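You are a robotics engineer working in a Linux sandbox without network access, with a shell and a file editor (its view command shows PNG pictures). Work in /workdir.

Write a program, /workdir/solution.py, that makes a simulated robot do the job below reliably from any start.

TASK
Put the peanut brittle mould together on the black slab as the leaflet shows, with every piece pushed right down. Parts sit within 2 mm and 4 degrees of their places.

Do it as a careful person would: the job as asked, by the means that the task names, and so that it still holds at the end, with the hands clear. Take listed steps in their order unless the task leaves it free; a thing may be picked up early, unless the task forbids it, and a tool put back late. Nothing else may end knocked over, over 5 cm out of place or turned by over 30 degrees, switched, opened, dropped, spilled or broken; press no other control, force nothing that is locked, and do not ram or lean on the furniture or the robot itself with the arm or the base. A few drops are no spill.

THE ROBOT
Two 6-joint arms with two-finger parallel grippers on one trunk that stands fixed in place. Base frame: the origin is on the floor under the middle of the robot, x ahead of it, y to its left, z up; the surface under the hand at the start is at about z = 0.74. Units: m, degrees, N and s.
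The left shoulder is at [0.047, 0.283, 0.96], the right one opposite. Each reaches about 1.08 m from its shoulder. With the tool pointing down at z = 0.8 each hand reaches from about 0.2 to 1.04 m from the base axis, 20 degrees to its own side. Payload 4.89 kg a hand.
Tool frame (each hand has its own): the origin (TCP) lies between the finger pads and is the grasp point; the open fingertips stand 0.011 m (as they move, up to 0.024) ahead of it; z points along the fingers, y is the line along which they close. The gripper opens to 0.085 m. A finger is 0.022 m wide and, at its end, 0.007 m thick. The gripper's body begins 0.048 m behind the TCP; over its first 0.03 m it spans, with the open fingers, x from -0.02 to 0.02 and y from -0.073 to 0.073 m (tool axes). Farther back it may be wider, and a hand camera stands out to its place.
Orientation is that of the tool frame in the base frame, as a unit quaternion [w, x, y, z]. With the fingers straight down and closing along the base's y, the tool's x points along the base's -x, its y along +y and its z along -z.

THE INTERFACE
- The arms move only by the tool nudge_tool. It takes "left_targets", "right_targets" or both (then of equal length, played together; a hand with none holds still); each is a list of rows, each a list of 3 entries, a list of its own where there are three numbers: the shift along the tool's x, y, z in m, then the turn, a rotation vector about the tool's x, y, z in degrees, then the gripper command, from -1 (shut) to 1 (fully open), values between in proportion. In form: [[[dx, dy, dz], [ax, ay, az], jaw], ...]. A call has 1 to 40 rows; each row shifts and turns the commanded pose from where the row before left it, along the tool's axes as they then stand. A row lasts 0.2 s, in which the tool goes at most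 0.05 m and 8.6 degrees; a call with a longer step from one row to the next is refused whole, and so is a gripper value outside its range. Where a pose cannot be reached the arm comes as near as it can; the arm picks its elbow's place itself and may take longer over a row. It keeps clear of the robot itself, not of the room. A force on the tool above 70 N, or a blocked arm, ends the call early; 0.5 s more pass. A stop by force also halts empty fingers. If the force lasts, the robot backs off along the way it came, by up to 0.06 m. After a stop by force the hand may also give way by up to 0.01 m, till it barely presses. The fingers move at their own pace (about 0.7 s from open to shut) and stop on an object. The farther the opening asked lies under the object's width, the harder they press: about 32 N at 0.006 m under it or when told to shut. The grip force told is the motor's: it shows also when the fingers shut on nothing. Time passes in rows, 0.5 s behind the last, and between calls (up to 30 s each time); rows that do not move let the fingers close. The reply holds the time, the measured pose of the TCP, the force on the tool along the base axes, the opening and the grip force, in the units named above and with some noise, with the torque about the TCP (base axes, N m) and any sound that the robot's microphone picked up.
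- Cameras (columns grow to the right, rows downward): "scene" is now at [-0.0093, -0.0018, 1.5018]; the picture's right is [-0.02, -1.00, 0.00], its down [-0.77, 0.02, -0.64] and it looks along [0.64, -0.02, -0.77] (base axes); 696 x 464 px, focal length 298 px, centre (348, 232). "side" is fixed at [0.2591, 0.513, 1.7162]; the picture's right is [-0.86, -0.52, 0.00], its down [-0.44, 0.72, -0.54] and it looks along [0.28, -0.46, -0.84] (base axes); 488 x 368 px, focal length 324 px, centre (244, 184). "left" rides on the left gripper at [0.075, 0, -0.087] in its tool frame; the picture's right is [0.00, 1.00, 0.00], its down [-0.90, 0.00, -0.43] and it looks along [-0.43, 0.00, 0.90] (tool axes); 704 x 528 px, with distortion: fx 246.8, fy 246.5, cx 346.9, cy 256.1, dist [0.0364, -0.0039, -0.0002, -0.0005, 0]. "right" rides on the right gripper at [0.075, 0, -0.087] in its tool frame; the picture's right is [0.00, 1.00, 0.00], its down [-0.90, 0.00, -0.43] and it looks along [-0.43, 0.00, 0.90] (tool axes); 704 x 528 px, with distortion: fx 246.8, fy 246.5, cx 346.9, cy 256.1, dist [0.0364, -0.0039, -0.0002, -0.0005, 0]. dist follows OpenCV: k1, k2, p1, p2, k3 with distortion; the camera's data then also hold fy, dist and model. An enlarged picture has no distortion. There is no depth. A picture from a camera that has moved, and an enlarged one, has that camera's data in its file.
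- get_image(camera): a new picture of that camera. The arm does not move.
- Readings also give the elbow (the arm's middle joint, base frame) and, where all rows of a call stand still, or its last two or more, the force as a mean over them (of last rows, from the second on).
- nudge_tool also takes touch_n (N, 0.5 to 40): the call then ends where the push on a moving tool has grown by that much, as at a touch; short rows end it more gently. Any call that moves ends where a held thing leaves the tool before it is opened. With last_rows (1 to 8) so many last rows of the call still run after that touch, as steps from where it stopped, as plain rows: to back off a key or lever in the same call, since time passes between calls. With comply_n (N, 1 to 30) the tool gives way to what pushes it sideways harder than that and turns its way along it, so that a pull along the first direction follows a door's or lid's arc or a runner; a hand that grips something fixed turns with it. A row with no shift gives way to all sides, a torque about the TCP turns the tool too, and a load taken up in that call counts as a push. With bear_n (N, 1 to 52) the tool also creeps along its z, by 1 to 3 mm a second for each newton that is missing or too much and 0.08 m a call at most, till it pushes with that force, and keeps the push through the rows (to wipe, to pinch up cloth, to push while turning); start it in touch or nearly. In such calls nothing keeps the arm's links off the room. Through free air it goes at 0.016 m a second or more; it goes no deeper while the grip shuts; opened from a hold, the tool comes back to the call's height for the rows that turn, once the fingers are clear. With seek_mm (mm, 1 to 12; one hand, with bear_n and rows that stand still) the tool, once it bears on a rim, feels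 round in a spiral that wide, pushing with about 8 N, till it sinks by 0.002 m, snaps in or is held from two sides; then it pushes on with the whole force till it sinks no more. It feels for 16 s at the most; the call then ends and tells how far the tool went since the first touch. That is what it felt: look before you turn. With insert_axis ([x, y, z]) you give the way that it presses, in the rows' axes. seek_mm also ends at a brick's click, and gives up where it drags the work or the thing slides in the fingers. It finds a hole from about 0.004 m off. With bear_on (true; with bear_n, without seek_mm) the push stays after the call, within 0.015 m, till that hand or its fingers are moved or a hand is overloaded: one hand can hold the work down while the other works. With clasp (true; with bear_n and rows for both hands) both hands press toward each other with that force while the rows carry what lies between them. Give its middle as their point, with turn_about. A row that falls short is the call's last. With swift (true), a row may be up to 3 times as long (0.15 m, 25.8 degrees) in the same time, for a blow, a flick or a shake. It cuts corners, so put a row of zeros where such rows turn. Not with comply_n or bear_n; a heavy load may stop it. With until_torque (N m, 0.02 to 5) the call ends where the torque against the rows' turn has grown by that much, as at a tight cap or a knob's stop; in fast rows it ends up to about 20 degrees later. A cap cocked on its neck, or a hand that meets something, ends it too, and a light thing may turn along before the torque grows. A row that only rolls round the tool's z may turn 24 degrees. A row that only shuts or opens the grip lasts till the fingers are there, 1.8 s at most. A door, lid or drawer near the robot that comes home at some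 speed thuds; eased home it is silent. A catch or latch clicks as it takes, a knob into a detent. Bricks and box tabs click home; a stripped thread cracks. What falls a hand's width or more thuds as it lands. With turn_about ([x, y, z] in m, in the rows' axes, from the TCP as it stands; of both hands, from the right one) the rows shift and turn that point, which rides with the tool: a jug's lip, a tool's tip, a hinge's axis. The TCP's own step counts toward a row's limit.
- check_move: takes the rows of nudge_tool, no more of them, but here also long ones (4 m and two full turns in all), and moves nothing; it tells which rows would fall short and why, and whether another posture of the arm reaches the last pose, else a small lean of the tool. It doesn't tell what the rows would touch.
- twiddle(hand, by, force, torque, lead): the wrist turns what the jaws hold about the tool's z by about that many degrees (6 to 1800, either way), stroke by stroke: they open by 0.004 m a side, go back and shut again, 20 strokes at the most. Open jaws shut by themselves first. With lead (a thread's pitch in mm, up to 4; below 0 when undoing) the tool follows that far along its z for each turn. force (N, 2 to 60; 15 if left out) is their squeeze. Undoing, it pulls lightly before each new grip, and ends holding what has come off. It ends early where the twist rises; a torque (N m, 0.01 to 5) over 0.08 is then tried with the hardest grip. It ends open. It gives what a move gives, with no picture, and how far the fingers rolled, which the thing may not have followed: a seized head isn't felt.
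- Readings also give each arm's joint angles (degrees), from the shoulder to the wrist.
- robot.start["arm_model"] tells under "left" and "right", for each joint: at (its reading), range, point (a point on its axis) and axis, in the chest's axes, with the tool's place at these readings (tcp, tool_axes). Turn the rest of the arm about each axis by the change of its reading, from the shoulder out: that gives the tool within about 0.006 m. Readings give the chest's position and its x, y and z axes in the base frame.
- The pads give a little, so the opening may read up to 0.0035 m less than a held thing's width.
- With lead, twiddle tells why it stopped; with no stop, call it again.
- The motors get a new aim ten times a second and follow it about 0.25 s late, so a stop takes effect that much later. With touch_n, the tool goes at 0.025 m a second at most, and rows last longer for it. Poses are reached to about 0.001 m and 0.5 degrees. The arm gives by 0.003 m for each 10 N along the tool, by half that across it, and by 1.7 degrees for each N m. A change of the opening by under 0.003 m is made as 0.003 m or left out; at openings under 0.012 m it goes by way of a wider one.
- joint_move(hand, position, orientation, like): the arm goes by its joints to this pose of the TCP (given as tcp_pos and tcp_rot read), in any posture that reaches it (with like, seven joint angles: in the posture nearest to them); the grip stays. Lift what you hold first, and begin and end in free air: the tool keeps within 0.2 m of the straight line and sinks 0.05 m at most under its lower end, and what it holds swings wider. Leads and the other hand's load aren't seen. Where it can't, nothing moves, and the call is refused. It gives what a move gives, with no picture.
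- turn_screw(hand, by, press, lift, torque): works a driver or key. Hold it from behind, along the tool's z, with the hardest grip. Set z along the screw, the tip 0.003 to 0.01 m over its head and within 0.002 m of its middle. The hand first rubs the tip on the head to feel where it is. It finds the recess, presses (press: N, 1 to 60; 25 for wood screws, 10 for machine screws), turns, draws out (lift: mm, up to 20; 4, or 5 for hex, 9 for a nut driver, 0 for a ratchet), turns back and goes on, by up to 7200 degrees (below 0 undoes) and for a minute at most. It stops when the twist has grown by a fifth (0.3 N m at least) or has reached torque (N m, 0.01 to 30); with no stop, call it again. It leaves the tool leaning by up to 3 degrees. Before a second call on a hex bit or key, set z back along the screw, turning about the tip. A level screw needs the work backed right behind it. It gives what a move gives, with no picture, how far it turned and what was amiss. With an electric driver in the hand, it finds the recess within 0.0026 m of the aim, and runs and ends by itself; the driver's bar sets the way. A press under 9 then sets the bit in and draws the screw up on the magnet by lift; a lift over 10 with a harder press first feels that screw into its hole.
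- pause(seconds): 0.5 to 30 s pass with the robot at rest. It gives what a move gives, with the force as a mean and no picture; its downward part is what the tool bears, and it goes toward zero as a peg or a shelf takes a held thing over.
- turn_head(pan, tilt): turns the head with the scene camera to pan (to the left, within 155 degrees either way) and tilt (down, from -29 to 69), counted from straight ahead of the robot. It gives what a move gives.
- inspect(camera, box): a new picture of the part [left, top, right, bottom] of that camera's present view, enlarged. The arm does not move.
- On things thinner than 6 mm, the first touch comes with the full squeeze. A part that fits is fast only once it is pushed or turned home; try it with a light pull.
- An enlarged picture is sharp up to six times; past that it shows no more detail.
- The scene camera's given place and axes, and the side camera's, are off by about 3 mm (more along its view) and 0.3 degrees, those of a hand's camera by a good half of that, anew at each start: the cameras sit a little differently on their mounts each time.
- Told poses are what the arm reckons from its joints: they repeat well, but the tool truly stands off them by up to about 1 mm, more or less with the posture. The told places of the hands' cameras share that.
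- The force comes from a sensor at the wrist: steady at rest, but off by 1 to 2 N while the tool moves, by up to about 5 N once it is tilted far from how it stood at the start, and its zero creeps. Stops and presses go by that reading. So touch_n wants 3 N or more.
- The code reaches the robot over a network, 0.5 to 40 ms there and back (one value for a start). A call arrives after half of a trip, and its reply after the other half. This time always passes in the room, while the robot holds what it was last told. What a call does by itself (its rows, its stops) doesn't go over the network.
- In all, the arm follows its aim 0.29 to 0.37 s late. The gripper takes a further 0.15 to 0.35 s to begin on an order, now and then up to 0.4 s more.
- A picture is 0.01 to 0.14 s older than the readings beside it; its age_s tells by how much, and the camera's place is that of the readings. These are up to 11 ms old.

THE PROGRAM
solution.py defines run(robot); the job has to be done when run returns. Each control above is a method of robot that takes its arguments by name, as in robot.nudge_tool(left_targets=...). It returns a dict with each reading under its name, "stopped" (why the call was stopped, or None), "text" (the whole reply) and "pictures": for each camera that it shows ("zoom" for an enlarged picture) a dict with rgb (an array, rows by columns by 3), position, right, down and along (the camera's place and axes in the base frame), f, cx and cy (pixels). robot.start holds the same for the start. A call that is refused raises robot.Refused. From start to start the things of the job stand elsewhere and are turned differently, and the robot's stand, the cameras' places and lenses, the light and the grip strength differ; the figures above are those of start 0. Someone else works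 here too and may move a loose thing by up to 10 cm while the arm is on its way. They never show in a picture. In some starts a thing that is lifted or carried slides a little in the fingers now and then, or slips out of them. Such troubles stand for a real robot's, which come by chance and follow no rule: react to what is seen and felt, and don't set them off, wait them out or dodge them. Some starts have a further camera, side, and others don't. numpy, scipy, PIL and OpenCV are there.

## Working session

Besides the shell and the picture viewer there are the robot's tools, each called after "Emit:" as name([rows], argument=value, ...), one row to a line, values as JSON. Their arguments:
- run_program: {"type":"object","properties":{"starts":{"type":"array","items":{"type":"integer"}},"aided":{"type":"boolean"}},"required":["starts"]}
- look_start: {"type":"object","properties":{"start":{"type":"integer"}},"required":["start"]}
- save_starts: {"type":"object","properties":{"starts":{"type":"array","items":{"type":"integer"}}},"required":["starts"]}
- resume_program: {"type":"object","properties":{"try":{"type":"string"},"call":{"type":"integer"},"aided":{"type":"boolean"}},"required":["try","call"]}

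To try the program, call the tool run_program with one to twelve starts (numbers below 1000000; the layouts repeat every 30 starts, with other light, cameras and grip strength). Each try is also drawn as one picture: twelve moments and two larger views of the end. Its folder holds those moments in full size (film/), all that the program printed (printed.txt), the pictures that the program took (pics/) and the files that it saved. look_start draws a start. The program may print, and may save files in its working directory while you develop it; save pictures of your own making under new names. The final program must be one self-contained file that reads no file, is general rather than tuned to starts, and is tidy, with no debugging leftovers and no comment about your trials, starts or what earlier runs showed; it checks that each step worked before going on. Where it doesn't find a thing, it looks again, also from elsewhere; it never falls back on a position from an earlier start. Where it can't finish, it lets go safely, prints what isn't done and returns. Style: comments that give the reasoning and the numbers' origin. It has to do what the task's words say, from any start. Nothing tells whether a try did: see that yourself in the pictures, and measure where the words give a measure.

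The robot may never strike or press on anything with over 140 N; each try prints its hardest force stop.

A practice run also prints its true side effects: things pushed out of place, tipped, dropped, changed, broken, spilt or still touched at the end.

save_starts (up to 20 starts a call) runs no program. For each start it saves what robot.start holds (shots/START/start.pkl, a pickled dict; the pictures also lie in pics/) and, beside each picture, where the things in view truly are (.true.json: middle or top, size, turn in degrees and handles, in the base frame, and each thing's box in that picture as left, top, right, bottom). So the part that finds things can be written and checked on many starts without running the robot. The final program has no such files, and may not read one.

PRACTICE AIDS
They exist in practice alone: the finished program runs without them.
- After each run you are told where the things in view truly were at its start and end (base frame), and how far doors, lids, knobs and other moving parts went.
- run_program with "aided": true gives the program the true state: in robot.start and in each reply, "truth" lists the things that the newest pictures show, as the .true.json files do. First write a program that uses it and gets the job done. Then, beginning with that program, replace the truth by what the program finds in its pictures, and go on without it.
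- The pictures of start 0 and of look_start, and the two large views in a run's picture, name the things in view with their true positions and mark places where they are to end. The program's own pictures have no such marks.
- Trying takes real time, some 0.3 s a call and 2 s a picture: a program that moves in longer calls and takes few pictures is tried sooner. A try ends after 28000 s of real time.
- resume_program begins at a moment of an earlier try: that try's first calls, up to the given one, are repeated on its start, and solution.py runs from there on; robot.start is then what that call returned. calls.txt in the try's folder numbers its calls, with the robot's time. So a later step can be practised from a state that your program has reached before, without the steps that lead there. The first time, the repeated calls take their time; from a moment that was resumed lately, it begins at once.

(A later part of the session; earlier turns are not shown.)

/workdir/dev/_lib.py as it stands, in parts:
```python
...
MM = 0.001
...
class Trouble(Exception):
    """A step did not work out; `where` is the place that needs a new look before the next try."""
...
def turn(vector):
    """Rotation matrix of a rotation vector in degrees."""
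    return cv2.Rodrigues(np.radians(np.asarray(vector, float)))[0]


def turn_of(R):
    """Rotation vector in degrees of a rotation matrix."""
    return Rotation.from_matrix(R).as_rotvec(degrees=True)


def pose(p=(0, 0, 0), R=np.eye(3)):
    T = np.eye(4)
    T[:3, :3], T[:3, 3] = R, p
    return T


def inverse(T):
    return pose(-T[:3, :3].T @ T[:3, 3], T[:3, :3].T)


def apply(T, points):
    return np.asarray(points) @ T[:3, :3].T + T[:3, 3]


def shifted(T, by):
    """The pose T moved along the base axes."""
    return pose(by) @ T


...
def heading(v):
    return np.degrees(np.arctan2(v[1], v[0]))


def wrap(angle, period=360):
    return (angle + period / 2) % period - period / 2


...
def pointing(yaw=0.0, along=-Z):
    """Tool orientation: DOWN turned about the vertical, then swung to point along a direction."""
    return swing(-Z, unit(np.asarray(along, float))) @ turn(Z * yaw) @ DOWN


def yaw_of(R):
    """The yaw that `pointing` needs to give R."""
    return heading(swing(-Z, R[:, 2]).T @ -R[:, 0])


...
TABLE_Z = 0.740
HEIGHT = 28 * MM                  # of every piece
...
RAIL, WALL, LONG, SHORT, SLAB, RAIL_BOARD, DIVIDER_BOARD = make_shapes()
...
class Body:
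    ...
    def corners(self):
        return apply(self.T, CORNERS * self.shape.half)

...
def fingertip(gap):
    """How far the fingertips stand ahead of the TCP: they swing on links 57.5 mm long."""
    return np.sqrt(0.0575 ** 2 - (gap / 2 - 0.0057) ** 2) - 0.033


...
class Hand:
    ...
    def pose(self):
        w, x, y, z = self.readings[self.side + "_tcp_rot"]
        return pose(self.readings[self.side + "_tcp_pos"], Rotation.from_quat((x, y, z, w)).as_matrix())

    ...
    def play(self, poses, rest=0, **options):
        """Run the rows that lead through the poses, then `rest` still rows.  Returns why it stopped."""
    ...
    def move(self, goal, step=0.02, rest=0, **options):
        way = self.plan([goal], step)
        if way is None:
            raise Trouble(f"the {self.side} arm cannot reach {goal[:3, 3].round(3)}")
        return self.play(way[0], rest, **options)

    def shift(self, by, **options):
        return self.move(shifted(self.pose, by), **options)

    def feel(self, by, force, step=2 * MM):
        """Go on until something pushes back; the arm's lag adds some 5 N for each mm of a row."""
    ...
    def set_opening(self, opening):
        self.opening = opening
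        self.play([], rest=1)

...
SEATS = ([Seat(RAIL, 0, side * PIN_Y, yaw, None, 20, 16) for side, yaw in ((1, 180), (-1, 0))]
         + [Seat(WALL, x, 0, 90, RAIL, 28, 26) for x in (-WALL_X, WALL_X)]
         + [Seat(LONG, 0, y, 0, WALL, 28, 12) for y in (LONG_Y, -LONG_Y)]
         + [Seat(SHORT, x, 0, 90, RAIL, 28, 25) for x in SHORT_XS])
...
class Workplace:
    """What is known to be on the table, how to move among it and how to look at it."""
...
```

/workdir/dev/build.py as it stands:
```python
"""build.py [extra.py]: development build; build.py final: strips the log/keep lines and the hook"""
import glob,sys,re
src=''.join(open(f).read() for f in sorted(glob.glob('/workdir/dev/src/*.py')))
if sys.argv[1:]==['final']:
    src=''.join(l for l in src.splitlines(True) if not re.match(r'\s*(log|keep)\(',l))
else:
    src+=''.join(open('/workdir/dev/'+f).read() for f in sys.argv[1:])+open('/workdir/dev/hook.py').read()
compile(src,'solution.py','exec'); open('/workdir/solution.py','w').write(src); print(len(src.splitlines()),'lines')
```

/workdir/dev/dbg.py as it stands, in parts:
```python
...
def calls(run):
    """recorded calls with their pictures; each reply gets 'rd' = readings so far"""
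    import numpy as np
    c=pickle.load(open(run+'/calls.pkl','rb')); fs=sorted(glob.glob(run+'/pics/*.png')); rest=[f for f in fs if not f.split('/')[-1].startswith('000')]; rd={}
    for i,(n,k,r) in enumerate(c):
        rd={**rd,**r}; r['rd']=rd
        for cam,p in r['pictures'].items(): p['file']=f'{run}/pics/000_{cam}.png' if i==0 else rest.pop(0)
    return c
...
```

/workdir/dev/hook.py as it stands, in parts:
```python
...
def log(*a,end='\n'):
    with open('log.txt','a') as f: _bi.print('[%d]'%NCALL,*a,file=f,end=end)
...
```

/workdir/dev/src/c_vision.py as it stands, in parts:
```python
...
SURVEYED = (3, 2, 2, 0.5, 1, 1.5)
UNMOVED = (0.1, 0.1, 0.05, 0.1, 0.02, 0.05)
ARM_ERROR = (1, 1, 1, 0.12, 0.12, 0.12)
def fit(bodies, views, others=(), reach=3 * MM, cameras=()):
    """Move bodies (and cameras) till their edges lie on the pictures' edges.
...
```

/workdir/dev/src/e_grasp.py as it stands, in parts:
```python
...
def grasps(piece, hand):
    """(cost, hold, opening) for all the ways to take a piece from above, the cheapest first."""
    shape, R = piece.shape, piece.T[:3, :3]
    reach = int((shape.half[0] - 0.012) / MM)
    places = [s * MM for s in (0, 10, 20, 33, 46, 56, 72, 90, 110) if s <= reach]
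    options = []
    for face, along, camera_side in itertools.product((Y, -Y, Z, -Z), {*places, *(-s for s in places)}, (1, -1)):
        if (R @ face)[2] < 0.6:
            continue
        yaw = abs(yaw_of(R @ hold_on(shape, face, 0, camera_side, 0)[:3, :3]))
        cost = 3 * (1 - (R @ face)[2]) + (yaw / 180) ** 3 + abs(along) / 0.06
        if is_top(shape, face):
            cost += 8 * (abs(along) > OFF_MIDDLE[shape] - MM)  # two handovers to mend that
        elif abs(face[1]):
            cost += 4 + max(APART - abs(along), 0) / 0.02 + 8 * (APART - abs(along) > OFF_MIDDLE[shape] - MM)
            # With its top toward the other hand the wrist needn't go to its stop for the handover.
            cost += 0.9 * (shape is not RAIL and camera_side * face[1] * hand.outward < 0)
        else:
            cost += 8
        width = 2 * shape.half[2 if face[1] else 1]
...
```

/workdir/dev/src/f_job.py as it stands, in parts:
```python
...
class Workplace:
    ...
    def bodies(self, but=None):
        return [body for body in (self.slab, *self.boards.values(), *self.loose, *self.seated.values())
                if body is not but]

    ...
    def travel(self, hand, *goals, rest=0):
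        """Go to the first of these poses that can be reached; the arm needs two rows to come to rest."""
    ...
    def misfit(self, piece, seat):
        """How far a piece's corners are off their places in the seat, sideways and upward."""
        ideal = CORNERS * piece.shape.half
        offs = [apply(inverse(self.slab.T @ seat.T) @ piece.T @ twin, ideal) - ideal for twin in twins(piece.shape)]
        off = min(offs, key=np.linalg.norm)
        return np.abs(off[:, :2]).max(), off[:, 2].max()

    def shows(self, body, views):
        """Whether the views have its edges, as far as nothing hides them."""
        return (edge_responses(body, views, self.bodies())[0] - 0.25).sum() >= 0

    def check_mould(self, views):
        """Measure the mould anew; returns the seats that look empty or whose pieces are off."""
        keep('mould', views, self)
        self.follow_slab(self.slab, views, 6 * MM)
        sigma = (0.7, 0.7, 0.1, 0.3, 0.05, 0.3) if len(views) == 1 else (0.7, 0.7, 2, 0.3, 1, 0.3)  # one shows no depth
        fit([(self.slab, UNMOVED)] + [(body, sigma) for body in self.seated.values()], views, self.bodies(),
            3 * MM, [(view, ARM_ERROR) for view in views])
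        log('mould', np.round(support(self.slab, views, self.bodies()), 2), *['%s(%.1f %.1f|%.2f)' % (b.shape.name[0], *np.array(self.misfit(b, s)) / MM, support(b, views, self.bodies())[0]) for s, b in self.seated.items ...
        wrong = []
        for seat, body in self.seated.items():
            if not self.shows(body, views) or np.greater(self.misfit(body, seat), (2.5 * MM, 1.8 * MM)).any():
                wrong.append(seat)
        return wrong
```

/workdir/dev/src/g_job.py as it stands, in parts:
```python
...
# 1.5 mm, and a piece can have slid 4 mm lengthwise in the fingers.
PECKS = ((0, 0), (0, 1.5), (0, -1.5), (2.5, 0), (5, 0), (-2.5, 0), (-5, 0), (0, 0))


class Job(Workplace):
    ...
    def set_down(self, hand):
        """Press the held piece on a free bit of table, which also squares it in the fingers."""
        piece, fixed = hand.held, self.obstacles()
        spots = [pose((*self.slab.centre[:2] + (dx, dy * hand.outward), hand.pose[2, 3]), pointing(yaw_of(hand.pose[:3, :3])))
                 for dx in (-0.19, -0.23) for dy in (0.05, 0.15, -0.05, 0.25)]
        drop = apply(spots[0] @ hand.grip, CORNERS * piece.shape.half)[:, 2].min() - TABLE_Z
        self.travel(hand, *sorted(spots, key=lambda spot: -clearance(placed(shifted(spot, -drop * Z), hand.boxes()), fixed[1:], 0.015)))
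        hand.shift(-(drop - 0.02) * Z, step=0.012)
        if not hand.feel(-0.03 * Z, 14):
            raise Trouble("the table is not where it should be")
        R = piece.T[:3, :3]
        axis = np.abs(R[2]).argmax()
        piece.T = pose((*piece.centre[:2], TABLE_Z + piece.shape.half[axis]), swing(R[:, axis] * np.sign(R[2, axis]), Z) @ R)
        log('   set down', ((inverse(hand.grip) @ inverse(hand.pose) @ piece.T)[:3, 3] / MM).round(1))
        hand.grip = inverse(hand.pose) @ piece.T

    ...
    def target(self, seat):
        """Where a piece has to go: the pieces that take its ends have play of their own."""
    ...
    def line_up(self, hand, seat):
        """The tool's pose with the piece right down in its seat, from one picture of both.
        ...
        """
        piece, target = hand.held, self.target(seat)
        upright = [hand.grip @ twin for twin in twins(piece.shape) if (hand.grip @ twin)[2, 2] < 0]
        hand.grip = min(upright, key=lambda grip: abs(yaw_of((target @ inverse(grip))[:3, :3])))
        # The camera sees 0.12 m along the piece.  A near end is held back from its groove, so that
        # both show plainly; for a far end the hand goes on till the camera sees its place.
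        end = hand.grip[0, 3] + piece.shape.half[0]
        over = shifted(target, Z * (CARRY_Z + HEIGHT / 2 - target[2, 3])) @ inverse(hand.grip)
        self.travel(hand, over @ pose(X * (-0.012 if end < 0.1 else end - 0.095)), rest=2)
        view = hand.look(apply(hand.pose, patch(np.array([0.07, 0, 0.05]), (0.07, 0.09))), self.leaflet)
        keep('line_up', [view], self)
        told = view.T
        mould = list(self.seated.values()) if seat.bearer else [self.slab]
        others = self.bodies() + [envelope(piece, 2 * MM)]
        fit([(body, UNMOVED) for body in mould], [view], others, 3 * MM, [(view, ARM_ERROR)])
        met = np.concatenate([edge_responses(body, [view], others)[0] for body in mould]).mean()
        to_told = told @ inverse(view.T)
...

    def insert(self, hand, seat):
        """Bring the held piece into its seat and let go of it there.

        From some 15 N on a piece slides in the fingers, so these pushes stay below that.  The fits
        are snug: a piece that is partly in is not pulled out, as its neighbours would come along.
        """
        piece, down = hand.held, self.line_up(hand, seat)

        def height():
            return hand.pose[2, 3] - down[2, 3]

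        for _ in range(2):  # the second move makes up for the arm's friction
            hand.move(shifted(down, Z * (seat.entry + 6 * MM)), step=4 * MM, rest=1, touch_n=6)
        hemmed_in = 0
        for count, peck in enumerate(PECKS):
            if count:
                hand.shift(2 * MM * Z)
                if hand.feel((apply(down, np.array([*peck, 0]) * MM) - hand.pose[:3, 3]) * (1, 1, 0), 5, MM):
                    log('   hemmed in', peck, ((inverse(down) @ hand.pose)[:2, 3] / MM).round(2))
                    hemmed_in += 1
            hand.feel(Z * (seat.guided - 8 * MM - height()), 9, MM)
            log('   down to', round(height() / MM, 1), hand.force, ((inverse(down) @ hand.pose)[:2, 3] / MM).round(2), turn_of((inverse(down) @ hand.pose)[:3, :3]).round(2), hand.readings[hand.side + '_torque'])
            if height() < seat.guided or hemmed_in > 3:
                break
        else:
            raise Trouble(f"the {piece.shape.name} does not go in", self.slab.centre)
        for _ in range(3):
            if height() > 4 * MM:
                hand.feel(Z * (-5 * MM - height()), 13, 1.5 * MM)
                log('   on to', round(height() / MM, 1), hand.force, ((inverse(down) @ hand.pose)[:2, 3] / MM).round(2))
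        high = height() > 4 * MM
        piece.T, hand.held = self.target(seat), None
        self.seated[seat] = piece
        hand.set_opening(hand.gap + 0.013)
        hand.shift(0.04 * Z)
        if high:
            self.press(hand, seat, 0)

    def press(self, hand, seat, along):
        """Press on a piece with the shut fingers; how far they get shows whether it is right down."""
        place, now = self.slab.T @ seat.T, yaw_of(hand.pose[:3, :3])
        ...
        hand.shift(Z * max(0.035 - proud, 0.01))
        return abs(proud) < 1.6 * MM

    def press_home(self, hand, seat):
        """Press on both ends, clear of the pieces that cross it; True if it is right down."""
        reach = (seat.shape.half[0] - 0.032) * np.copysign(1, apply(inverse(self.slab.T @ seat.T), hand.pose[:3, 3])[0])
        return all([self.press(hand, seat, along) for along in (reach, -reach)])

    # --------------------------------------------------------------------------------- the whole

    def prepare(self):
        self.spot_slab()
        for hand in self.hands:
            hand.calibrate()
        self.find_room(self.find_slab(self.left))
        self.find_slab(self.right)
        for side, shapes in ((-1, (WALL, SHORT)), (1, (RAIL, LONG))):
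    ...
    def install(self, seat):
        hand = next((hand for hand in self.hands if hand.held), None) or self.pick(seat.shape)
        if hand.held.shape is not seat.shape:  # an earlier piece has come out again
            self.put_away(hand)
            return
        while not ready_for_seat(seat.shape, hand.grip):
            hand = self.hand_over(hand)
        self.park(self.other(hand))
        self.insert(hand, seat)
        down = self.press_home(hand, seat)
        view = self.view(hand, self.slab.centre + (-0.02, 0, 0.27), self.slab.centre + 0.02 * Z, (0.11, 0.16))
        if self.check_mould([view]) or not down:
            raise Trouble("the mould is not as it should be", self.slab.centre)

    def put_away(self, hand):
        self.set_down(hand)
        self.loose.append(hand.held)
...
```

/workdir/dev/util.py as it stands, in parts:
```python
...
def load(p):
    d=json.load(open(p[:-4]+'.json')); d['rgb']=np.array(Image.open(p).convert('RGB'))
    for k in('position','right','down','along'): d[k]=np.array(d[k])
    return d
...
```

```bash
cd /workdir; cp -r dev/src dev/src_bak_ctx6; python3 - <<'EOF'
import re
def sub(path, old, new):
    s=open(path).read(); assert s.count(old)==1,(path,old[:60],s.count(old)); open(path,'w').write(s.replace(old,new))
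g='dev/src/g_job.py'
s=open(g).read()
a=s.index("    def insert(self, hand, seat):"); b=s.index("    # --------------------------------------------------------------------------------- the whole")
new='''    def insert(self, hand, seat):
        """Feel the held piece into its guides, push it down in one stroke and let go of it.

        From some 18 N on a piece slides in the fingers, so the feeling stays below that.  The fits
        are snug: a piece that is partly in is not pulled out, as its neighbours would come along.
        """
        piece, down = hand.held, self.line_up(hand, seat)

        def height():
            return hand.pose[2, 3] - down[2, 3]

        for _ in range(2):  # the second move makes up for the arm's friction
            hand.move(shifted(down, Z * (seat.entry + 6 * MM)), step=4 * MM, rest=1, touch_n=6)
        hemmed_in = 0
        for count, peck in enumerate(PECKS):
            if count:
                hand.shift(2 * MM * Z)
                if hand.feel((apply(down, np.array([*peck, 0]) * MM) - hand.pose[:3, 3]) * (1, 1, 0), 5, MM):
                    log('   hemmed in', peck, ((inverse(down) @ hand.pose)[:2, 3] / MM).round(2))
                    hemmed_in += 1
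            hand.feel(Z * (seat.guided - 3 * MM - height()), 9, MM)
            log('   down to', round(height() / MM, 1), hand.force, ((inverse(down) @ hand.pose)[:2, 3] / MM).round(2), turn_of((inverse(down) @ hand.pose)[:3, :3]).round(2))
            if height() < seat.guided or hemmed_in > 3:
                break
        else:
            raise Trouble(f"the {piece.shape.name} does not go in", self.slab.centre)
        # Pushed slowly, it sticks at each end in turn and levers the rails over on their pins.
        # The 4 mm beyond the seat make some 13 N in the arm's give.
        hand.play([shifted(hand.pose, -Z * (height() + 4 * MM) * part) for part in (0.5, 1)], rest=1)
        log('   pushed to', round(height() / MM, 1), hand.force, ((inverse(down) @ hand.pose)[:2, 3] / MM).round(2))
        piece.T, hand.held = self.target(seat), None
        self.seated[seat] = piece
        hand.set_opening(hand.gap + 0.013)
        hand.shift(0.045 * Z)

    def press(self, hand, seat, along):
        """Press on a piece with the shut fingers; returns how far it still stands above its place."""
        place, now = self.slab.T @ seat.T, yaw_of(hand.pose[:3, :3])
        tip = apply(place, (along, -3.5 * MM, HEIGHT / 2 + fingertip(0)))  # one finger's middle on it
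        above = pose(tip + 0.035 * Z, pointing(now + wrap(heading(place[:3, 0]) - now, 180)))
        hand.opening = 0
        self.travel(hand, above, above @ pose(R=turn(Z * 180)))
        if hand.gap > 1.5 * MM:
            hand.set_opening(0)
        for force in (10, 25, 40):
            hand.feel(Z * (tip[2] - 8 * MM - force * 0.3 * MM - hand.pose[2, 3]), force, 3 * MM if force < 20 else 1.5 * MM)
            proud = hand.pose[2, 3] - tip[2]
            log('   pressed: proud', round(proud / MM, 2), hand.force)
            if proud < FLUSH:
                break
        hand.shift(Z * max(0.035 - proud, 0.01))
        return proud

    def press_home(self, hand, seat):
        """Press on the middle, and if that is not enough near both ends; True if it is right down."""
        proud = self.press(hand, seat, 0)
        if FLUSH < proud < HEIGHT - 4 * MM:  # any higher, and it is not in its guides
            reach = seat.shape.half[0] - 0.032  # clear of the pieces that cross it
            proud = np.mean([self.press(hand, seat, along) for along in (reach, -reach)])
        return abs(proud) < 1.6 * MM

'''
open(g,'w').write(s[:a]+new+s[b:])
sub(g,'''(-5, 0), (0, 0))
''','''(-5, 0), (0, 0))
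FLUSH = 0.7 * MM  # how well the fingertips can tell a height
''')
sub(g,'''        self.insert(hand, seat)
        down = self.press_home(hand, seat)
        view = self.view(hand, self.slab.centre + (-0.02, 0, 0.27), self.slab.centre + 0.02 * Z, (0.11, 0.16))
        if self.check_mould([view]) or not down:
            raise Trouble("the mould is not as it should be", self.slab.centre)
''','''        self.insert(hand, seat)
        if not self.press_home(hand, seat):
            del self.seated[seat]
            raise Trouble(f"the {seat.shape.name} is not right down", self.slab.centre)
        view = self.view(hand, self.slab.centre + (-0.02, 0, 0.27), self.slab.centre + 0.02 * Z, (0.11, 0.16))
        if self.check_mould([view]):
            raise Trouble("the mould is not as it should be", self.slab.centre)
''')
sub(g,'''        if not hand.feel(-0.03 * Z, 14):
            raise Trouble("the table is not where it should be")
''','''        if not hand.feel(-0.03 * Z, 14) or piece.corners[:, 2].min() > TABLE_Z + 0.012:
            raise Trouble("the table does not feel free where it looked so", piece.centre)
''')
f='dev/src/f_job.py'
sub(f,'''        sigma = (0.7, 0.7, 0.1, 0.3, 0.05, 0.3) if len(views) == 1 else (0.7, 0.7, 2, 0.3, 1, 0.3)  # one shows no depth
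        fit([(self.slab, UNMOVED)] + [(body, sigma) for body in self.seated.values()], views, self.bodies(),
''','''        for seat, body in self.seated.items():
            body.T = self.slab.T @ seat.T
        fit([(self.slab, UNMOVED)] + [(body, SEATED) for body in self.seated.values()], views, self.bodies(),
''')
sub(f,'''        wrong = []
        for seat, body in self.seated.items():
            if not self.shows(body, views) or np.greater(self.misfit(body, seat), (2.5 * MM, 1.8 * MM)).any():
                wrong.append(seat)
        return wrong''','''        return [seat for seat, body in self.seated.items()
                if not self.shows(body, views) or self.misfit(body, seat)[0] > 2.8 * MM]''')
sub('dev/src/c_vision.py','''UNMOVED = (''','''SEATED = (0.7, 0.7, 0.01, 0.01, 0.01, 0.3)  # heights are felt far better than they are seen
UNMOVED = (''')
e='dev/src/e_grasp.py'
sub(e,"(0, 10, 20, 33, 46, 56, 72, 90, 110)","(0, 10, 20, 27, 35, 46, 56, 72, 90, 110)")
sub(e,'''        cost = 3 * (1 - (R @ face)[2]) + (yaw / 180) ** 3 + abs(along) / 0.06
''','''        best = 27 * MM * camera_side * (shape is LONG)  # there the camera still sees its end
        cost = 3 * (1 - (R @ face)[2]) + (yaw / 180) ** 3 + abs(along - best) / 0.06
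''')
sub(g,'''        self.travel(hand, over @ pose(X * (-0.012 if end < 0.1 else end - 0.095)), rest=2)''','''        self.travel(hand, over @ pose(X * (-0.012 if end < 0.1 else end - 0.095)), rest=2)''')
EOF
python3 - <<'EOF'
import json,glob
f=sorted(glob.glob('/workdir/shots/0/pics/*.true.json'))[0]
d=json.load(open(f)); print(d.keys())
for t in d['things'][:8]: print(t)
EOF
sed -n '/def mend_mould/,/def recover/p' dev/src/g_job.py
```

```text
dict_keys(['time_s', 'things'])
{'name': 'stone slab', 'centre': [0.603, 0.045, 0.759], 'size': [0.3, 0.2, 0.038], 'yaw': -88.0, 'tilt': 0, 'foot_top_z': [0.74, 0.778], 'box': [97, 88, 327, 236]}
{'name': 'grooved rail', 'centre': [0.663, 0.458, 0.76], 'size': [0.276, 0.022, 0.028], 'yaw': -18.0, 'tilt': 8, 'foot_top_z': [0.74, 0.781], 'box': [435, 115, 546, 285]}
{'name': 'grooved rail', 'centre': [0.651, 0.349, 0.764], 'size': [0.276, 0.022, 0.028], 'yaw': 179.0, 'tilt': 0, 'foot_top_z': [0.75, 0.778], 'box': [400, 102, 443, 280]}
{'name': 'long divider', 'centre': [0.649, 0.301, 0.764], 'size': [0.242, 0.003, 0.028], 'yaw': -1.0, 'tilt': 0, 'foot_top_z': [0.75, 0.778], 'box': [380, 117, 399, 271]}
{'name': 'long divider', 'centre': [0.648, 0.257, 0.764], 'size': [0.242, 0.003, 0.028], 'yaw': -1.0, 'tilt': 0, 'foot_top_z': [0.75, 0.778], 'box': [357, 116, 367, 271]}
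{'name': 'end wall', 'centre': [0.637, -0.372, 0.764], 'size': [0.137, 0.01, 0.028], 'yaw': -8.0, 'tilt': 0, 'foot_top_z': [0.75, 0.778], 'box': [-31, 205, -16, 235]}
{'name': 'end wall', 'centre': [0.588, -0.479, 0.759], 'size': [0.137, 0.01, 0.028], 'yaw': 44.0, 'tilt': 5, 'foot_top_z': [0.74, 0.779]}
{'name': 'short divider', 'centre': [0.664, -0.177, 0.764], 'size': [0.137, 0.003, 0.028], 'yaw': -8.0, 'tilt': 0, 'foot_top_z': [0.75, 0.778], 'box': [67, 165, 112, 253]}
    def mend_mould(self):
        """Look at the mould from three sides; what looks off is pressed, and given up if it feels off."""
        hand = self.hand_for(self.slab.centre)
        self.find_slab(hand)
        views = self.survey(self.slab.centre, (0.15, 0.19))
        for seat in self.check_mould(views):
            piece = self.seated[seat]
            if self.shows(piece, views) and self.misfit(piece, seat)[0] > 4 * MM:
                self.loose.append(self.seated.pop(seat))
                continue
            piece.T = self.slab.T @ seat.T
            if not self.press_home(hand, seat):
                del self.seated[seat]
                self.last_seen[seat.shape] = self.slab.centre
        for seat, piece in itertools.product(SEATS, list(self.loose)):
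            if seat not in self.seated and piece.shape is seat.shape and np.less(self.misfit(piece, seat), (2 * MM, 0.022)).all():
                if self.press_home(hand, seat):
                    self.loose.remove(piece)
                    self.seated[seat], piece.T = piece, self.slab.T @ seat.T

    def recover(self, where):
```

```bash
cd /workdir; python3 - <<'EOF'
def sub(path, old, new):
    s=open(path).read(); assert s.count(old)==1,(path,old[:60],s.count(old)); open(path,'w').write(s.replace(old,new))
g='dev/src/g_job.py'
sub(g,'''            piece = self.seated[seat]
            if self.shows(piece, views) and self.misfit(piece, seat)[0] > 4 * MM:
                self.loose.append(self.seated.pop(seat))
                continue
            piece.T = self.slab.T @ seat.T
            if not''','''            self.seated[seat].T = self.slab.T @ seat.T
            if not''')
sub(g,"(2 * MM, 0.022)","(3.5 * MM, 0.022)")
open('dev/hook.py','a').write('''
# ---- truth after each look at the mould (aided runs)
_cm=Workplace.check_mould
def _check(s,views):
    out=_cm(s,views); T=s.robot.calls[-1][2].get('truth')
    slab=[t for t in T or [] if t['name']=='stone slab']
    if slab:
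        F=inverse(pose(slab[0]['centre'],s.slab.T[:3,:3])); txt=[]
        for t in T:
            p=apply(F,t['centre'])
            if t['name'].split()[-1] in('rail','wall','divider') and abs(p[0])<.17 and abs(p[1])<.12:
                seat=min((k for k in SEATS if k.shape.name in t['name']),key=lambda k:np.linalg.norm(k.T[:2,3]-p[:2]))
                d=(p[:2]-seat.T[:2,3])/MM
                txt.append((SEATS.index(seat),'%s%d(%.0f %.0f %.0f t%s)'%(seat.shape.name[0],SEATS.index(seat),*d,t['centre'][2]*1000-772,t['tilt'])))
        log('   TRUE',slab[0]['centre'][:2],*[x for _,x in sorted(txt)])
    return out
Workplace.check_mould=_check
''')
EOF
python3 dev/build.py
```

```text
1698 lines
```

Emit:
run_program(starts=[0,1], aided=true)

```text
start 0: the program ran to its end; ended at 652 s after 358 calls; force stops 0; side effects: none; picture: runs/031_start0/film.png
truly, at the start (base frame, m): stone slab middle [0.603, 0.045, 0.759], turned -88.0 degrees; grooved rail middle [0.663, 0.458, 0.76], turned -18.0 degrees; grooved rail middle [0.651, 0.349, 0.764], turned 179.0 degrees; long divider middle [0.649, 0.301, 0.764], turned -1.0 degrees; long divider middle [0.648, 0.257, 0.764], turned -1.0 degrees; end wall middle [0.637, -0.372, 0.764], turned -8.0 degrees; end wall middle [0.588, -0.479, 0.759], turned 44.0 degrees; short divider middle [0.664, -0.177, 0.764], turned -8.0 degrees; short divider middle [0.659, -0.216, 0.764], turned -8.0 degrees; short divider middle [0.653, -0.255, 0.764], turned -8.0 degrees; short divider middle [0.648, -0.293, 0.764], turned -8.0 degrees; short divider middle [0.642, -0.332, 0.764], turned -8.0 degrees; divider board middle [0.647, -0.296, 0.75], turned -98.0 degrees; rail board middle [0.65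, 0.331, 0.75], turned -91.0 degrees; leaflet middle [0.918, 0.047, 0.873], turned -89.0 degrees
truly, at the end (base frame, m): stone slab middle [0.603, 0.045, 0.759], turned -88.0 degrees; grooved rail middle [0.531, 0.042, 0.773], turned 92.0 degrees; grooved rail middle [0.677, 0.047, 0.772], turned -88.0 degrees; long divider middle [0.583, 0.044, 0.772], turned -88.0 degrees; long divider middle [0.625, 0.045, 0.772], turned -88.0 degrees; end wall middle [0.6, 0.152, 0.772], turned 2.0 degrees; end wall middle [0.608, -0.063, 0.772], turned 2.0 degrees; short divider middle [0.601, 0.114, 0.772], turned 2.0 degrees; short divider middle [0.603, 0.079, 0.772], turned 2.0 degrees; short divider middle [0.604, 0.044, 0.772], turned 3.0 degrees; short divider middle [0.605, 0.01, 0.772], turned 2.0 degrees; short divider middle [0.607, -0.025, 0.772], turned 2.0 degrees; napkin middle [0.406, -0.679, 0.755], its own corners [[0.432, -0.654, 0.74], [0.476, -0.714, 0.759], [0.418, -0.81, 0.741], [0.295, -0.589, 0.741]], 38% lying open; rail board middle [0.65, 0.331, 0.75], turned -91.0 degrees; divider board middle [0.647, -0.295, 0.75], turned -98.0 degrees

start 1: the program ran to its end; ended at 850 s after 458 calls; force stops 0; side effects: none; picture: runs/031_start1/film.png
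truly, at the start (base frame, m): stone slab middle [0.562, 0.095, 0.759], turned -94.0 degrees; grooved rail middle [0.607, 0.446, 0.764], turned -1.0 degrees; grooved rail middle [0.606, 0.394, 0.764], turned 179.0 degrees; long divider middle [0.605, 0.346, 0.764], turned -1.0 degrees; long divider middle [0.604, 0.302, 0.764], turned -1.0 degrees; end wall middle [0.572, -0.429, 0.745], turned -134.0 degrees; end wall middle [0.64, -0.393, 0.762], turned 84.0 degrees; short divider middle [0.597, -0.108, 0.764], turned -5.0 degrees; short divider middle [0.594, -0.147, 0.764], turned -5.0 degrees; short divider middle [0.591, -0.186, 0.764], turned -5.0 degrees; short divider middle [0.587, -0.225, 0.764], turned -5.0 degrees; short divider middle [0.584, -0.264, 0.764], turned -5.0 degrees; rail board middle [0.605, 0.376, 0.75], turned -91.0 degrees; divider board middle [0.587, -0.228, 0.75], turned -95.0 degrees; leaflet middle [0.87, 0.08, 0.873], turned -90.0 degrees
truly, at the end (base frame, m): stone slab middle [0.562, 0.095, 0.759], turned -94.0 degrees; grooved rail middle [0.489, 0.1, 0.773], turned 86.0 degrees; grooved rail middle [0.635, 0.09, 0.772], turned -94.0 degrees; long divider middle [0.541, 0.096, 0.772], turned 86.0 degrees; long divider middle [0.583, 0.094, 0.772], turned 86.0 degrees; end wall middle [0.555, -0.013, 0.772], turned -4.0 degrees; end wall middle [0.569, 0.203, 0.772], turned -4.0 degrees; short divider middle [0.567, 0.165, 0.772], turned -4.0 degrees; short divider middle [0.565, 0.13, 0.772], turned -4.0 degrees; short divider middle [0.562, 0.095, 0.772], turned -4.0 degrees; short divider middle [0.56, 0.06, 0.772], turned -4.0 degrees; short divider middle [0.558, 0.025, 0.772], turned -4.0 degrees; rail board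 middle [0.605, 0.377, 0.75], turned -91.0 degrees; napkin middle [0.356, -0.629, 0.755], its own corners [[0.382, -0.604, 0.74], [0.426, -0.664, 0.759], [0.368, -0.76, 0.741], [0.245, -0.539, 0.741]], 38% lying open; divider board middle [0.587, -0.227, 0.75], turned -95.0 degrees
```

```bash
cd /workdir; cat runs/031_start0/log.txt | grep -v "measure\|shut" | cut -c1-210
```

```text
[1] camera left [ 1.  -0.8  0.9] [0.79 0.86]
[2] camera right [ 1.5 -2.  -0.9] [0.87 0.88]
[5] slab slab          [604.8  44.6 749. ] yaw  -87.68 pitch  0.00 roll  -0.00 [0.91 0.64]
[7] room 0.221 0.584
[10] slab slab          [603.5  44.2 749. ] yaw  -87.71 pitch  0.00 roll  -0.00 [0.8  0.71]
[16] board rail board    [ 631.1 -304.6  745. ] yaw   -7.99 pitch  0.00 roll  -0.00 [0.35 0.35]
[16] board divider board [ 647.3 -296.8  745. ] yaw  -97.99 pitch  0.00 roll   0.00 [0.7  0.77]
[16]    found end wall      [ 588.  -479.5  759.8] yaw   44.45 pitch  4.73 roll   2.26 8.9
[16]    found short divider [ 642.3 -332.2  764.3] yaw   -7.99 pitch  0.02 roll  -0.02 5.6
[16]    found short divider [ 647.9 -293.4  764. ] yaw   -8.03 pitch  0.25 roll   0.96 5.3
[16]    found end wall      [ 636.7 -372.7  764.6] yaw   -7.90 pitch  0.30 roll  -0.43 5.2
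[16]    found short divider [ 658.6 -216.   763.3] yaw   -8.01 pitch  0.22 roll   1.46 4.9
[16]    found short divider [ 653.3 -255.   763.6] yaw   -7.97 pitch  0.28 roll  -0.09 4.5
[16]    found short divider [ 664.3 -177.7  762.9] yaw   -8.15 pitch  0.48 roll   0.35 3.4
[23] board rail board    [651.9 330.  745. ] yaw  -91.54 pitch  0.00 roll   0.00 [0.73 0.76]
[23]    found rail          [664.8 457.5 759.2] yaw  -18.18 pitch  2.64 roll 174.72 13.2
[23]    found rail          [652.2 348.  763.3] yaw   -1.51 pitch  0.30 roll  -0.85 11.7
[23]    found long divider  [649.9 256.2 764. ] yaw   -1.59 pitch -0.10 roll  -0.43 9.6
[23]    found long divider  [651.  300.1 763.8] yaw   -1.62 pitch -0.10 roll  -0.79 7.9
[23] choose left rail          [652.2 348.  763.3] yaw   -1.51 pitch  0.30 roll  -0.85 cost 23.5 hold [ 0.  0. 19.] [ 0.  0. -1.] 0.036
[33]    line up: arm [-0.32  0.2  -1.95] [-0.03 -0.05  0.02] met 0.9
[33]       in hand [-1.27  0.16  0.46] [-0.    0.03  0.12] [0.83 0.59]
[36]    down to 13.2 [-0.5  0.  -1.4] [-0.09  0.18] [0.36 0.13 0.24]
[37]    pushed to 1.0 [-3.5  0.9 10.4] [ 0.16 -0.2 ]
[41]    pressed: proud -0.33 [-1.2  0.5  0. ]
[44] mould [0.9 0.9] r(0.9 0.1|0.73)
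[44]    TRUE [0.603, 0.045] r0(-0 0 0 t0)
[44] choose left rail          [664.8 457.5 759.2] yaw  -18.18 pitch  2.64 roll 174.72 cost 24.6 hold [  0.   0. -19.] [0. 0. 1.] 0.036
[54]    line up: arm [-0.88 -0.44  0.19] [-0.01  0.03  0.04] met 0.95
[54]       in hand [ 1.66 -0.66 -0.09] [0.   0.03 0.07] [0.83 0.71]
[57]    down to 12.0 [-1.  -0.4 -1.3] [-0.17  0.7 ] [-0.13  0.28 -0.07]
[58]    pushed to -1.4 [-2.   0.5  4.5] [0.09 0.8 ]
[62]    pressed: proud -0.53 [-0.2  0.3  0.1]
[65] mould [0.89 0.88] r(0.7 0.1|0.73) r(0.4 0.1|0.79)
[65]    TRUE [0.603, 0.045] r0(-0 0 0 t0) r1(0 1 0 t0)
[65] choose right end wall      [ 636.7 -372.7  764.6] yaw   -7.90 pitch  0.30 roll  -0.43 cost 24.6 hold [ 0.  0. 19.] [ 0.  0. -1.] 0.026
[76]    line up: arm [-1.41 -0.58  0.44] [-0.02 -0.01  0.07] met 0.7
[76]       in hand [-0.32 -0.27  0.93] [0.   0.13 0.03] [0.78 0.55]
[79]    down to 23.4 [-1.  -0.1  2.7] [ 0.52 -0.64] [-0.12 -0.37  0.06]
[80]    pushed to -1.3 [-1.2 -1.1  9.1] [ 0.64 -0.23]
[84]    pressed: proud 0.0 [0.1 0.3 1.5]
[87] mould [0.8  0.86] r(0.8 0.2|0.65) r(0.7 0.0|0.77) e(0.5 0.2|0.70)
[87]    TRUE [0.603, 0.045] r0(-0 1 0 t0) r1(0 -0 0 t0) e2(0 0 0 t0)
[87] choose right end wall      [ 588.  -479.5  759.8] yaw   44.45 pitch  4.73 roll   2.26 cost 25.6 hold [ 0.  0. 19.] [ 0.  0. -1.] 0.026
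[97]    line up: arm [-0.21  0.01 -0.04] [-0.04  0.05  0.08] met 0.71
[97]       in hand [ 0.39 -0.47  1.05] [0.   0.05 0.04] [0.76 0.52]
[100]    down to 24.4 [0.  0.2 3.8] [ 0.1  -0.08] [-0.37 -0.4  -0.27]
[101]    pushed to 0.0 [-2.4  1.4 10.9] [-0.28  0.12]
[105]    pressed: proud -0.27 [0.3 0.4 1.3]
[108] mould [0.83 0.86] r(0.9 0.2|0.65) r(0.6 0.0|0.56) e(0.5 0.2|0.71) e(1.1 0.2|0.73)
[108]    TRUE [0.603, 0.045] r0(-0 1 0 t0) r1(0 1 1 t4) e2(0 1 1 t0) e3(-0 2 0 t0)
[108] choose left long divider  [649.9 256.2 764. ] yaw   -1.59 pitch -0.10 roll  -0.43 cost 22.5 hold [-27.   0.  19.] [ 0.  0. -1.] 0.019
[117] TROUBLE a long divider slipped out of the fingers
[125]    found long divider  [649.  256.2 763.5] yaw  178.54 pitch -0.33 roll   2.97 7.1
[125]    found long divider  [696.3  76.8 769. ] yaw   92.38 pitch -0.04 roll -24.06 5.3
[125]    found long divider  [661.8 427.1 762.7] yaw  178.56 pitch -0.34 roll -15.31 5.1
[125] choose left long divider  [649.  256.2 763.5] yaw  178.54 pitch -0.33 roll   2.97 cost 22.7 hold [35.  0. 19.] [ 0.  0. -1.] 0.019
[133] TROUBLE a long divider slipped out of the fingers
[141]    found long divider  [648.  255.4 763.4] yaw  178.62 pitch  0.02 roll  -0.53 8.6
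[141]    found long divider  [690.6  55.2 769.9] yaw   92.42 pitch  0.19 roll  -2.69 4.3
[141]    found long divider  [701.9  90.9 771.7] yaw   92.11 pitch -2.49 roll  -0.81 3.9
[141] choose left long divider  [648.  255.4 763.4] yaw  178.62 pitch  0.02 roll  -0.53 cost 22.8 hold [10.  0. 19.] [ 0.  0. -1.] 0.019
[151]    line up: arm [ 0.27 -0.5  -0.52] [-0.07 -0.06 -0.  ] met 0.64
[151]       in hand [0.02 0.79 1.32] [0.   0.1  0.09] [0.7 0.2]
[154]    down to 26.5 [-0.4  1.  -0.9] [0.89 0.49] [-0.18 -0.11  0.43]
[157]    down to 19.1 [-0.5  0.1 -1.6] [0.46 1.47] [-0.18 -0.11  0.43]
[160]    down to 15.5 [2.  1.  0.2] [-0.96 -0.19] [-0.34 -0.28  0.27]
[162]    hemmed in (2.5, 0) [-0.85 -0.59]
[163]    down to 15.3 [2.7 0.  0.1] [-0.86 -0.19] [-0.42 -0.36  0.11]
[165]    hemmed in (5, 0) [-0.55 -0.48]
[166]    down to 15.1 [3.4 0.4 0.7] [-0.45 -0.47] [-0.58 -0.36  0.11]
[168]    hemmed in (-2.5, 0) [-0.96 -0.29]
[169]    down to 15.1 [0.9 1.1 0.5] [-0.57  0.02] [-0.26 -0.35  0.11]
[171]    hemmed in (-5, 0) [-1.05 -0.4 ]
[172]    down to 15.4 [ 2.7  0.6 -0.2] [-0.66 -0.28] [-0.34 -0.28  0.11]
[173]    pushed to 0.9 [-1.4  7.  12.9] [ 0.27 -0.16]
[177]    pressed: proud 0.01 [1.  0.8 0.9]
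[180] mould [0.87 0.84] r(0.5 0.1|0.71) r(0.5 0.1|0.64) e(0.5 0.1|0.71) e(0.8 0.1|0.62) l(0.5 0.1|0.64)
[180]    TRUE [0.603, 0.045] r0(1 1 0 t0) r1(0 1 1 t4) e2(1 1 0 t0) e3(-0 1 0 t1) l4(1 1 0 t0)
[180] choose left long divider  [651.1 299.7 763.2] yaw   -1.34 pitch  0.10 roll   0.65 cost 23.0 hold [-27.   0.  19.] [ 0.  0. -1.] 0.019
[190]    line up: arm [-0.68 -1.21 -0.46] [-0.02 -0.08  0.07] met 0.68
[190]       in hand [0.55 0.58 0.71] [ 0.    0.04 -0.04] [0.78 0.3 ]
[193]    down to 11.1 [ 0.5 -0.3 -1.9] [-0.31 -0.06] [-0.08  0.2  -0.16]
[194]    pushed to 0.1 [0.8 1.5 7.4] [-0.05  0.13]
[198]    pressed: proud -0.26 [-1.   0.7  1.8]
[201] mould [0.87 0.83] r(0.4 0.1|0.71) r(0.4 0.1|0.64) e(0.6 0.1|0.63) e(0.8 0.1|0.60) l(0.4 0.1|0.67) l(0.4 0.1|0.79)
[201]    TRUE [0.603, 0.045] r0(1 1 0 t0) r1(0 1 1 t4) e2(1 1 0 t1) e3(-0 1 0 t1) l4(1 1 0 t0) l5(0 1 0 t1)
[201] choose right short divider [ 664.3 -177.7  762.9] yaw   -8.15 pitch  0.48 roll   0.35 cost 22.7 hold [ 0.  0. 19.] [ 0.  0. -1.] 0.019
[212]    line up: arm [-0.97 -0.35  0.32] [-0.07 -0.16  0.13] met 0.54
[212]       in hand [0.07 0.38 0.3 ] [0.   0.04 0.14] [0.66 0.7 ]
[216]    down to 25.3 [0.5 0.4 0.8] [0.06 0.19] [-0.19 -0.22 -0.05]
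[220]    down to 25.4 [ 2.4 -0.5  0.5] [0.24 0.9 ] [-0.19 -0.34  0.29]
[223]    down to 26.7 [0.  3.2 0.9] [ 0.32 -1.3 ] [-0.64 -0.81  0.52]
[226]    down to 25.1 [0.9 0.  1.4] [0.96 0.22] [-0.3  -0.23 -0.05]
[229]    down to 26.2 [0.7 0.3 0.1] [4.86 0.37] [-0.31  0.   -0.16]
[233]    down to 25.5 [-3.6 -0.3  0.9] [-1.14  0.25] [-0.18 -0.57  0.41]
[237]    down to 25.4 [-2.4 -0.2  1.2] [-5.65  0.48] [-0.17 -1.03  0.52]
[240]    down to 23.6 [-0.6 -0.8  4.9] [0.25 0.6 ] [-0.17 -1.14  0.3 ]
[241]    pushed to -1.7 [-2.3 -1.5 11.5] [0.4  0.84]
[245]    pressed: proud 0.07 [-0.4 -0.1  3.1]
[248] mould [0.82 0.84] r(0.7 0.2|0.63) r(0.4 0.0|0.54) e(0.5 0.2|0.61) e(0.9 0.2|0.62) l(0.6 0.1|0.56) l(0.7 0.1|0.62) s(0.7 0.2|0.58)
[248]    TRUE [0.603, 0.045] r0(1 1 0 t0) r1(0 1 1 t4) e2(1 1 0 t1) e3(-0 0 0 t1) l4(1 1 0 t0) l5(0 1 0 t1) s6(-0 1 0 t0)
[248] choose right short divider [ 658.6 -216.   763.3] yaw   -8.01 pitch  0.22 roll   1.46 cost 23.0 hold [ 0.  0. 19.] [ 0.  0. -1.] 0.019
[258]    line up: arm [ 0.07 -0.09  0.29] [ 0.02 -0.09  0.04] met 0.51
[258]       in hand [-0.39  0.11  0.27] [0.   0.02 0.15] [0.68 0.72]
[262]    down to 24.0 [-0.3  0.2  3. ] [0.69 0.48] [ 0.01  0.22 -0.19]
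[263]    pushed to 0.2 [-2.   0.5  9.6] [0.53 0.77]
[267]    pressed: proud 0.25 [-0.5  0.6  2.3]
[270] mould [0.83 0.84] r(0.6 0.2|0.61) r(0.5 0.0|0.54) e(0.5 0.2|0.62) e(0.6 0.1|0.62) l(0.6 0.1|0.53) l(0.7 0.1|0.61) s(0.7 0.2|0.60) s(0.3 0.2|0.60)
[270]    TRUE [0.603, 0.045] r0(1 1 0 t0) r1(0 1 1 t4) e2(1 1 0 t1) e3(-0 0 0 t1) l4(1 1 0 t0) l5(0 1 0 t1) s6(1 1 0 t0) s7(1 1 0 t0)
[270] choose right short divider [ 653.3 -255.   763.6] yaw   -7.97 pitch  0.28 roll  -0.09 cost 23.4 hold [ 0.  0. 19.] [ 0.  0. -1.] 0.019
[280]    line up: arm [0.07 0.22 0.12] [-0.04 -0.2   0.02] met 0.55
[280]       in hand [-0.1  -0.05  0.35] [0.   0.01 0.17] [0.67 0.76]
[284]    down to 24.6 [ 0.5  0.5 -1.6] [0.7  0.46] [ 0.07 -0.5  -0.3 ]
[285]    pushed to 1.3 [-2.3 -1.3  9.3] [0.48 0.57]
[289]    pressed: proud -0.18 [-1.1 -0.3  3.3]
[292] mould [0.83 0.82] r(0.7 0.2|0.63) r(0.4 0.1|0.54) e(0.4 0.1|0.62) e(0.7 0.1|0.61) l(0.7 0.1|0.54) l(0.7 0.1|0.57) s(0.7 0.1|0.58) s(0.2 0.1|0.62) s(0.3 0.1|0.50)
[292]    TRUE [0.603, 0.045] r0(1 1 0 t0) r1(0 1 1 t4) e2(1 1 0 t1) e3(-0 0 0 t1) l4(1 1 0 t0) l5(0 1 0 t1) s6(1 1 0 t0) s7(1 1 0 t0) s8(0 1 0 t0)
[292] choose right short divider [ 647.9 -293.4  764. ] yaw   -8.03 pitch  0.25 roll   0.96 cost 23.8 hold [ 0.  0. 19.] [ 0.  0. -1.] 0.019
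[302]    line up: arm [0.07 0.41 0.29] [-0.03 -0.18 -0.03] met 0.57
[302]       in hand [-0.52  0.09  0.43] [0.   0.01 0.17] [0.67 0.71]
[306]    down to 26.3 [-0.7  0.  -1.5] [0.59 0.47] [-0.03 -0.23  0.38]
[309]    down to 26.8 [ 0.1 -1.1  0.5] [-0.04  1.14] [ 0.09 -0.58  0.04]
[312]    down to 27.0 [0.2 3.5 0.7] [ 0.23 -0.65] [-0.26 -0.58  0.27]
[316]    down to 24.9 [1.1 0.2 2.3] [ 0.92 -0.12] [ 0.08 -0.35  0.15]
[317]    pushed to 0.8 [-2.6 -1.8 11.3] [1.05 0.3 ]
[321]    pressed: proud 0.49 [-0.2  0.4  2.1]
[324] mould [0.82 0.83] r(0.6 0.1|0.62) r(0.3 0.1|0.55) e(0.4 0.1|0.63) e(0.6 0.1|0.64) l(0.7 0.1|0.53) l(0.5 0.1|0.57) s(0.7 0.1|0.58) s(0.2 0.1|0.62) s(0.1 0.1|0.48) s(0.5 0.1|0.71)
[324]    TRUE [0.603, 0.045] r0(1 1 0 t0) r1(0 1 1 t4) e2(1 1 0 t1) e3(-0 0 0 t0) l4(1 1 0 t0) l5(0 1 0 t1) s6(1 1 0 t0) s7(1 1 0 t0) s8(1 1 0 t0) s9(0 0 0 t0)
[324] choose right short divider [ 642.3 -332.2  764.3] yaw   -7.99 pitch  0.02 roll  -0.02 cost 24.2 hold [ 0.  0. 19.] [ 0.  0. -1.] 0.019
[334]    line up: arm [-0.06  0.83  0.42] [ 0.04 -0.2  -0.02] met 0.58
[334]       in hand [-0.21  0.15  0.22] [ 0.   -0.01  0.15] [0.63 0.72]
[337]    down to 25.8 [-0.2  0.2  0.5] [0.04 0.3 ] [-0.19 -0.24 -0.12]
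[341]    down to 24.0 [-0.4  0.1  0.2] [0.13 0.61] [ 0.03  0.11 -0.  ]
[342]    pushed to 0.7 [-2.1 -1.3  9.3] [0.08 0.29]
[346]    pressed: proud 0.15 [0.  0.  1.8]
[349] mould [0.84 0.84] r(0.8 0.1|0.60) r(0.4 0.1|0.55) e(0.4 0.1|0.62) e(0.5 0.1|0.67) l(0.5 0.1|0.55) l(0.7 0.1|0.53) s(0.7 0.1|0.60) s(0.2 0.1|0.63) s(0.4 0.1|0.49) s(0.6 0.1|0.70) s(0.5 0.1|0.75)
[349]    TRUE [0.603, 0.045] r0(1 1 0 t0) r1(-0 1 1 t4) e2(1 1 0 t1) e3(-0 0 0 t0) l4(1 1 0 t0) l5(0 1 0 t1) s6(1 1 0 t0) s7(1 1 0 t0) s8(1 1 0 t0) s9(0 0 0 t0) s10(0 1 0 t0)
[351] slab slab          [604.   43.6 749. ] yaw  -87.72 pitch  0.00 roll  -0.00 [0.81 0.66]
[357] mould [0.82 0.77] r(0.6 0.2|0.57) r(1.1 0.2|0.40) e(0.6 0.2|0.58) e(0.5 0.2|0.70) l(0.7 0.2|0.50) l(0.7 0.2|0.55) s(0.6 0.2|0.58) s(0.4 0.2|0.61) s(0.4 0.2|0.64) s(0.7 0.2|0.57) s(0.6 0.2|0.63)
[357]    TRUE [0.603, 0.045] r0(1 1 0 t0) r1(0 1 1 t4) e2(1 1 0 t1) e3(-0 1 0 t0) l4(1 1 0 t0) l5(0 1 0 t1) s6(1 1 0 t0) s7(1 1 0 t0) s8(1 1 0 t0) s9(0 1 0 t0) s10(0 1 0 t0)
[358] real 1024 cpu 54 sim 652.2
```

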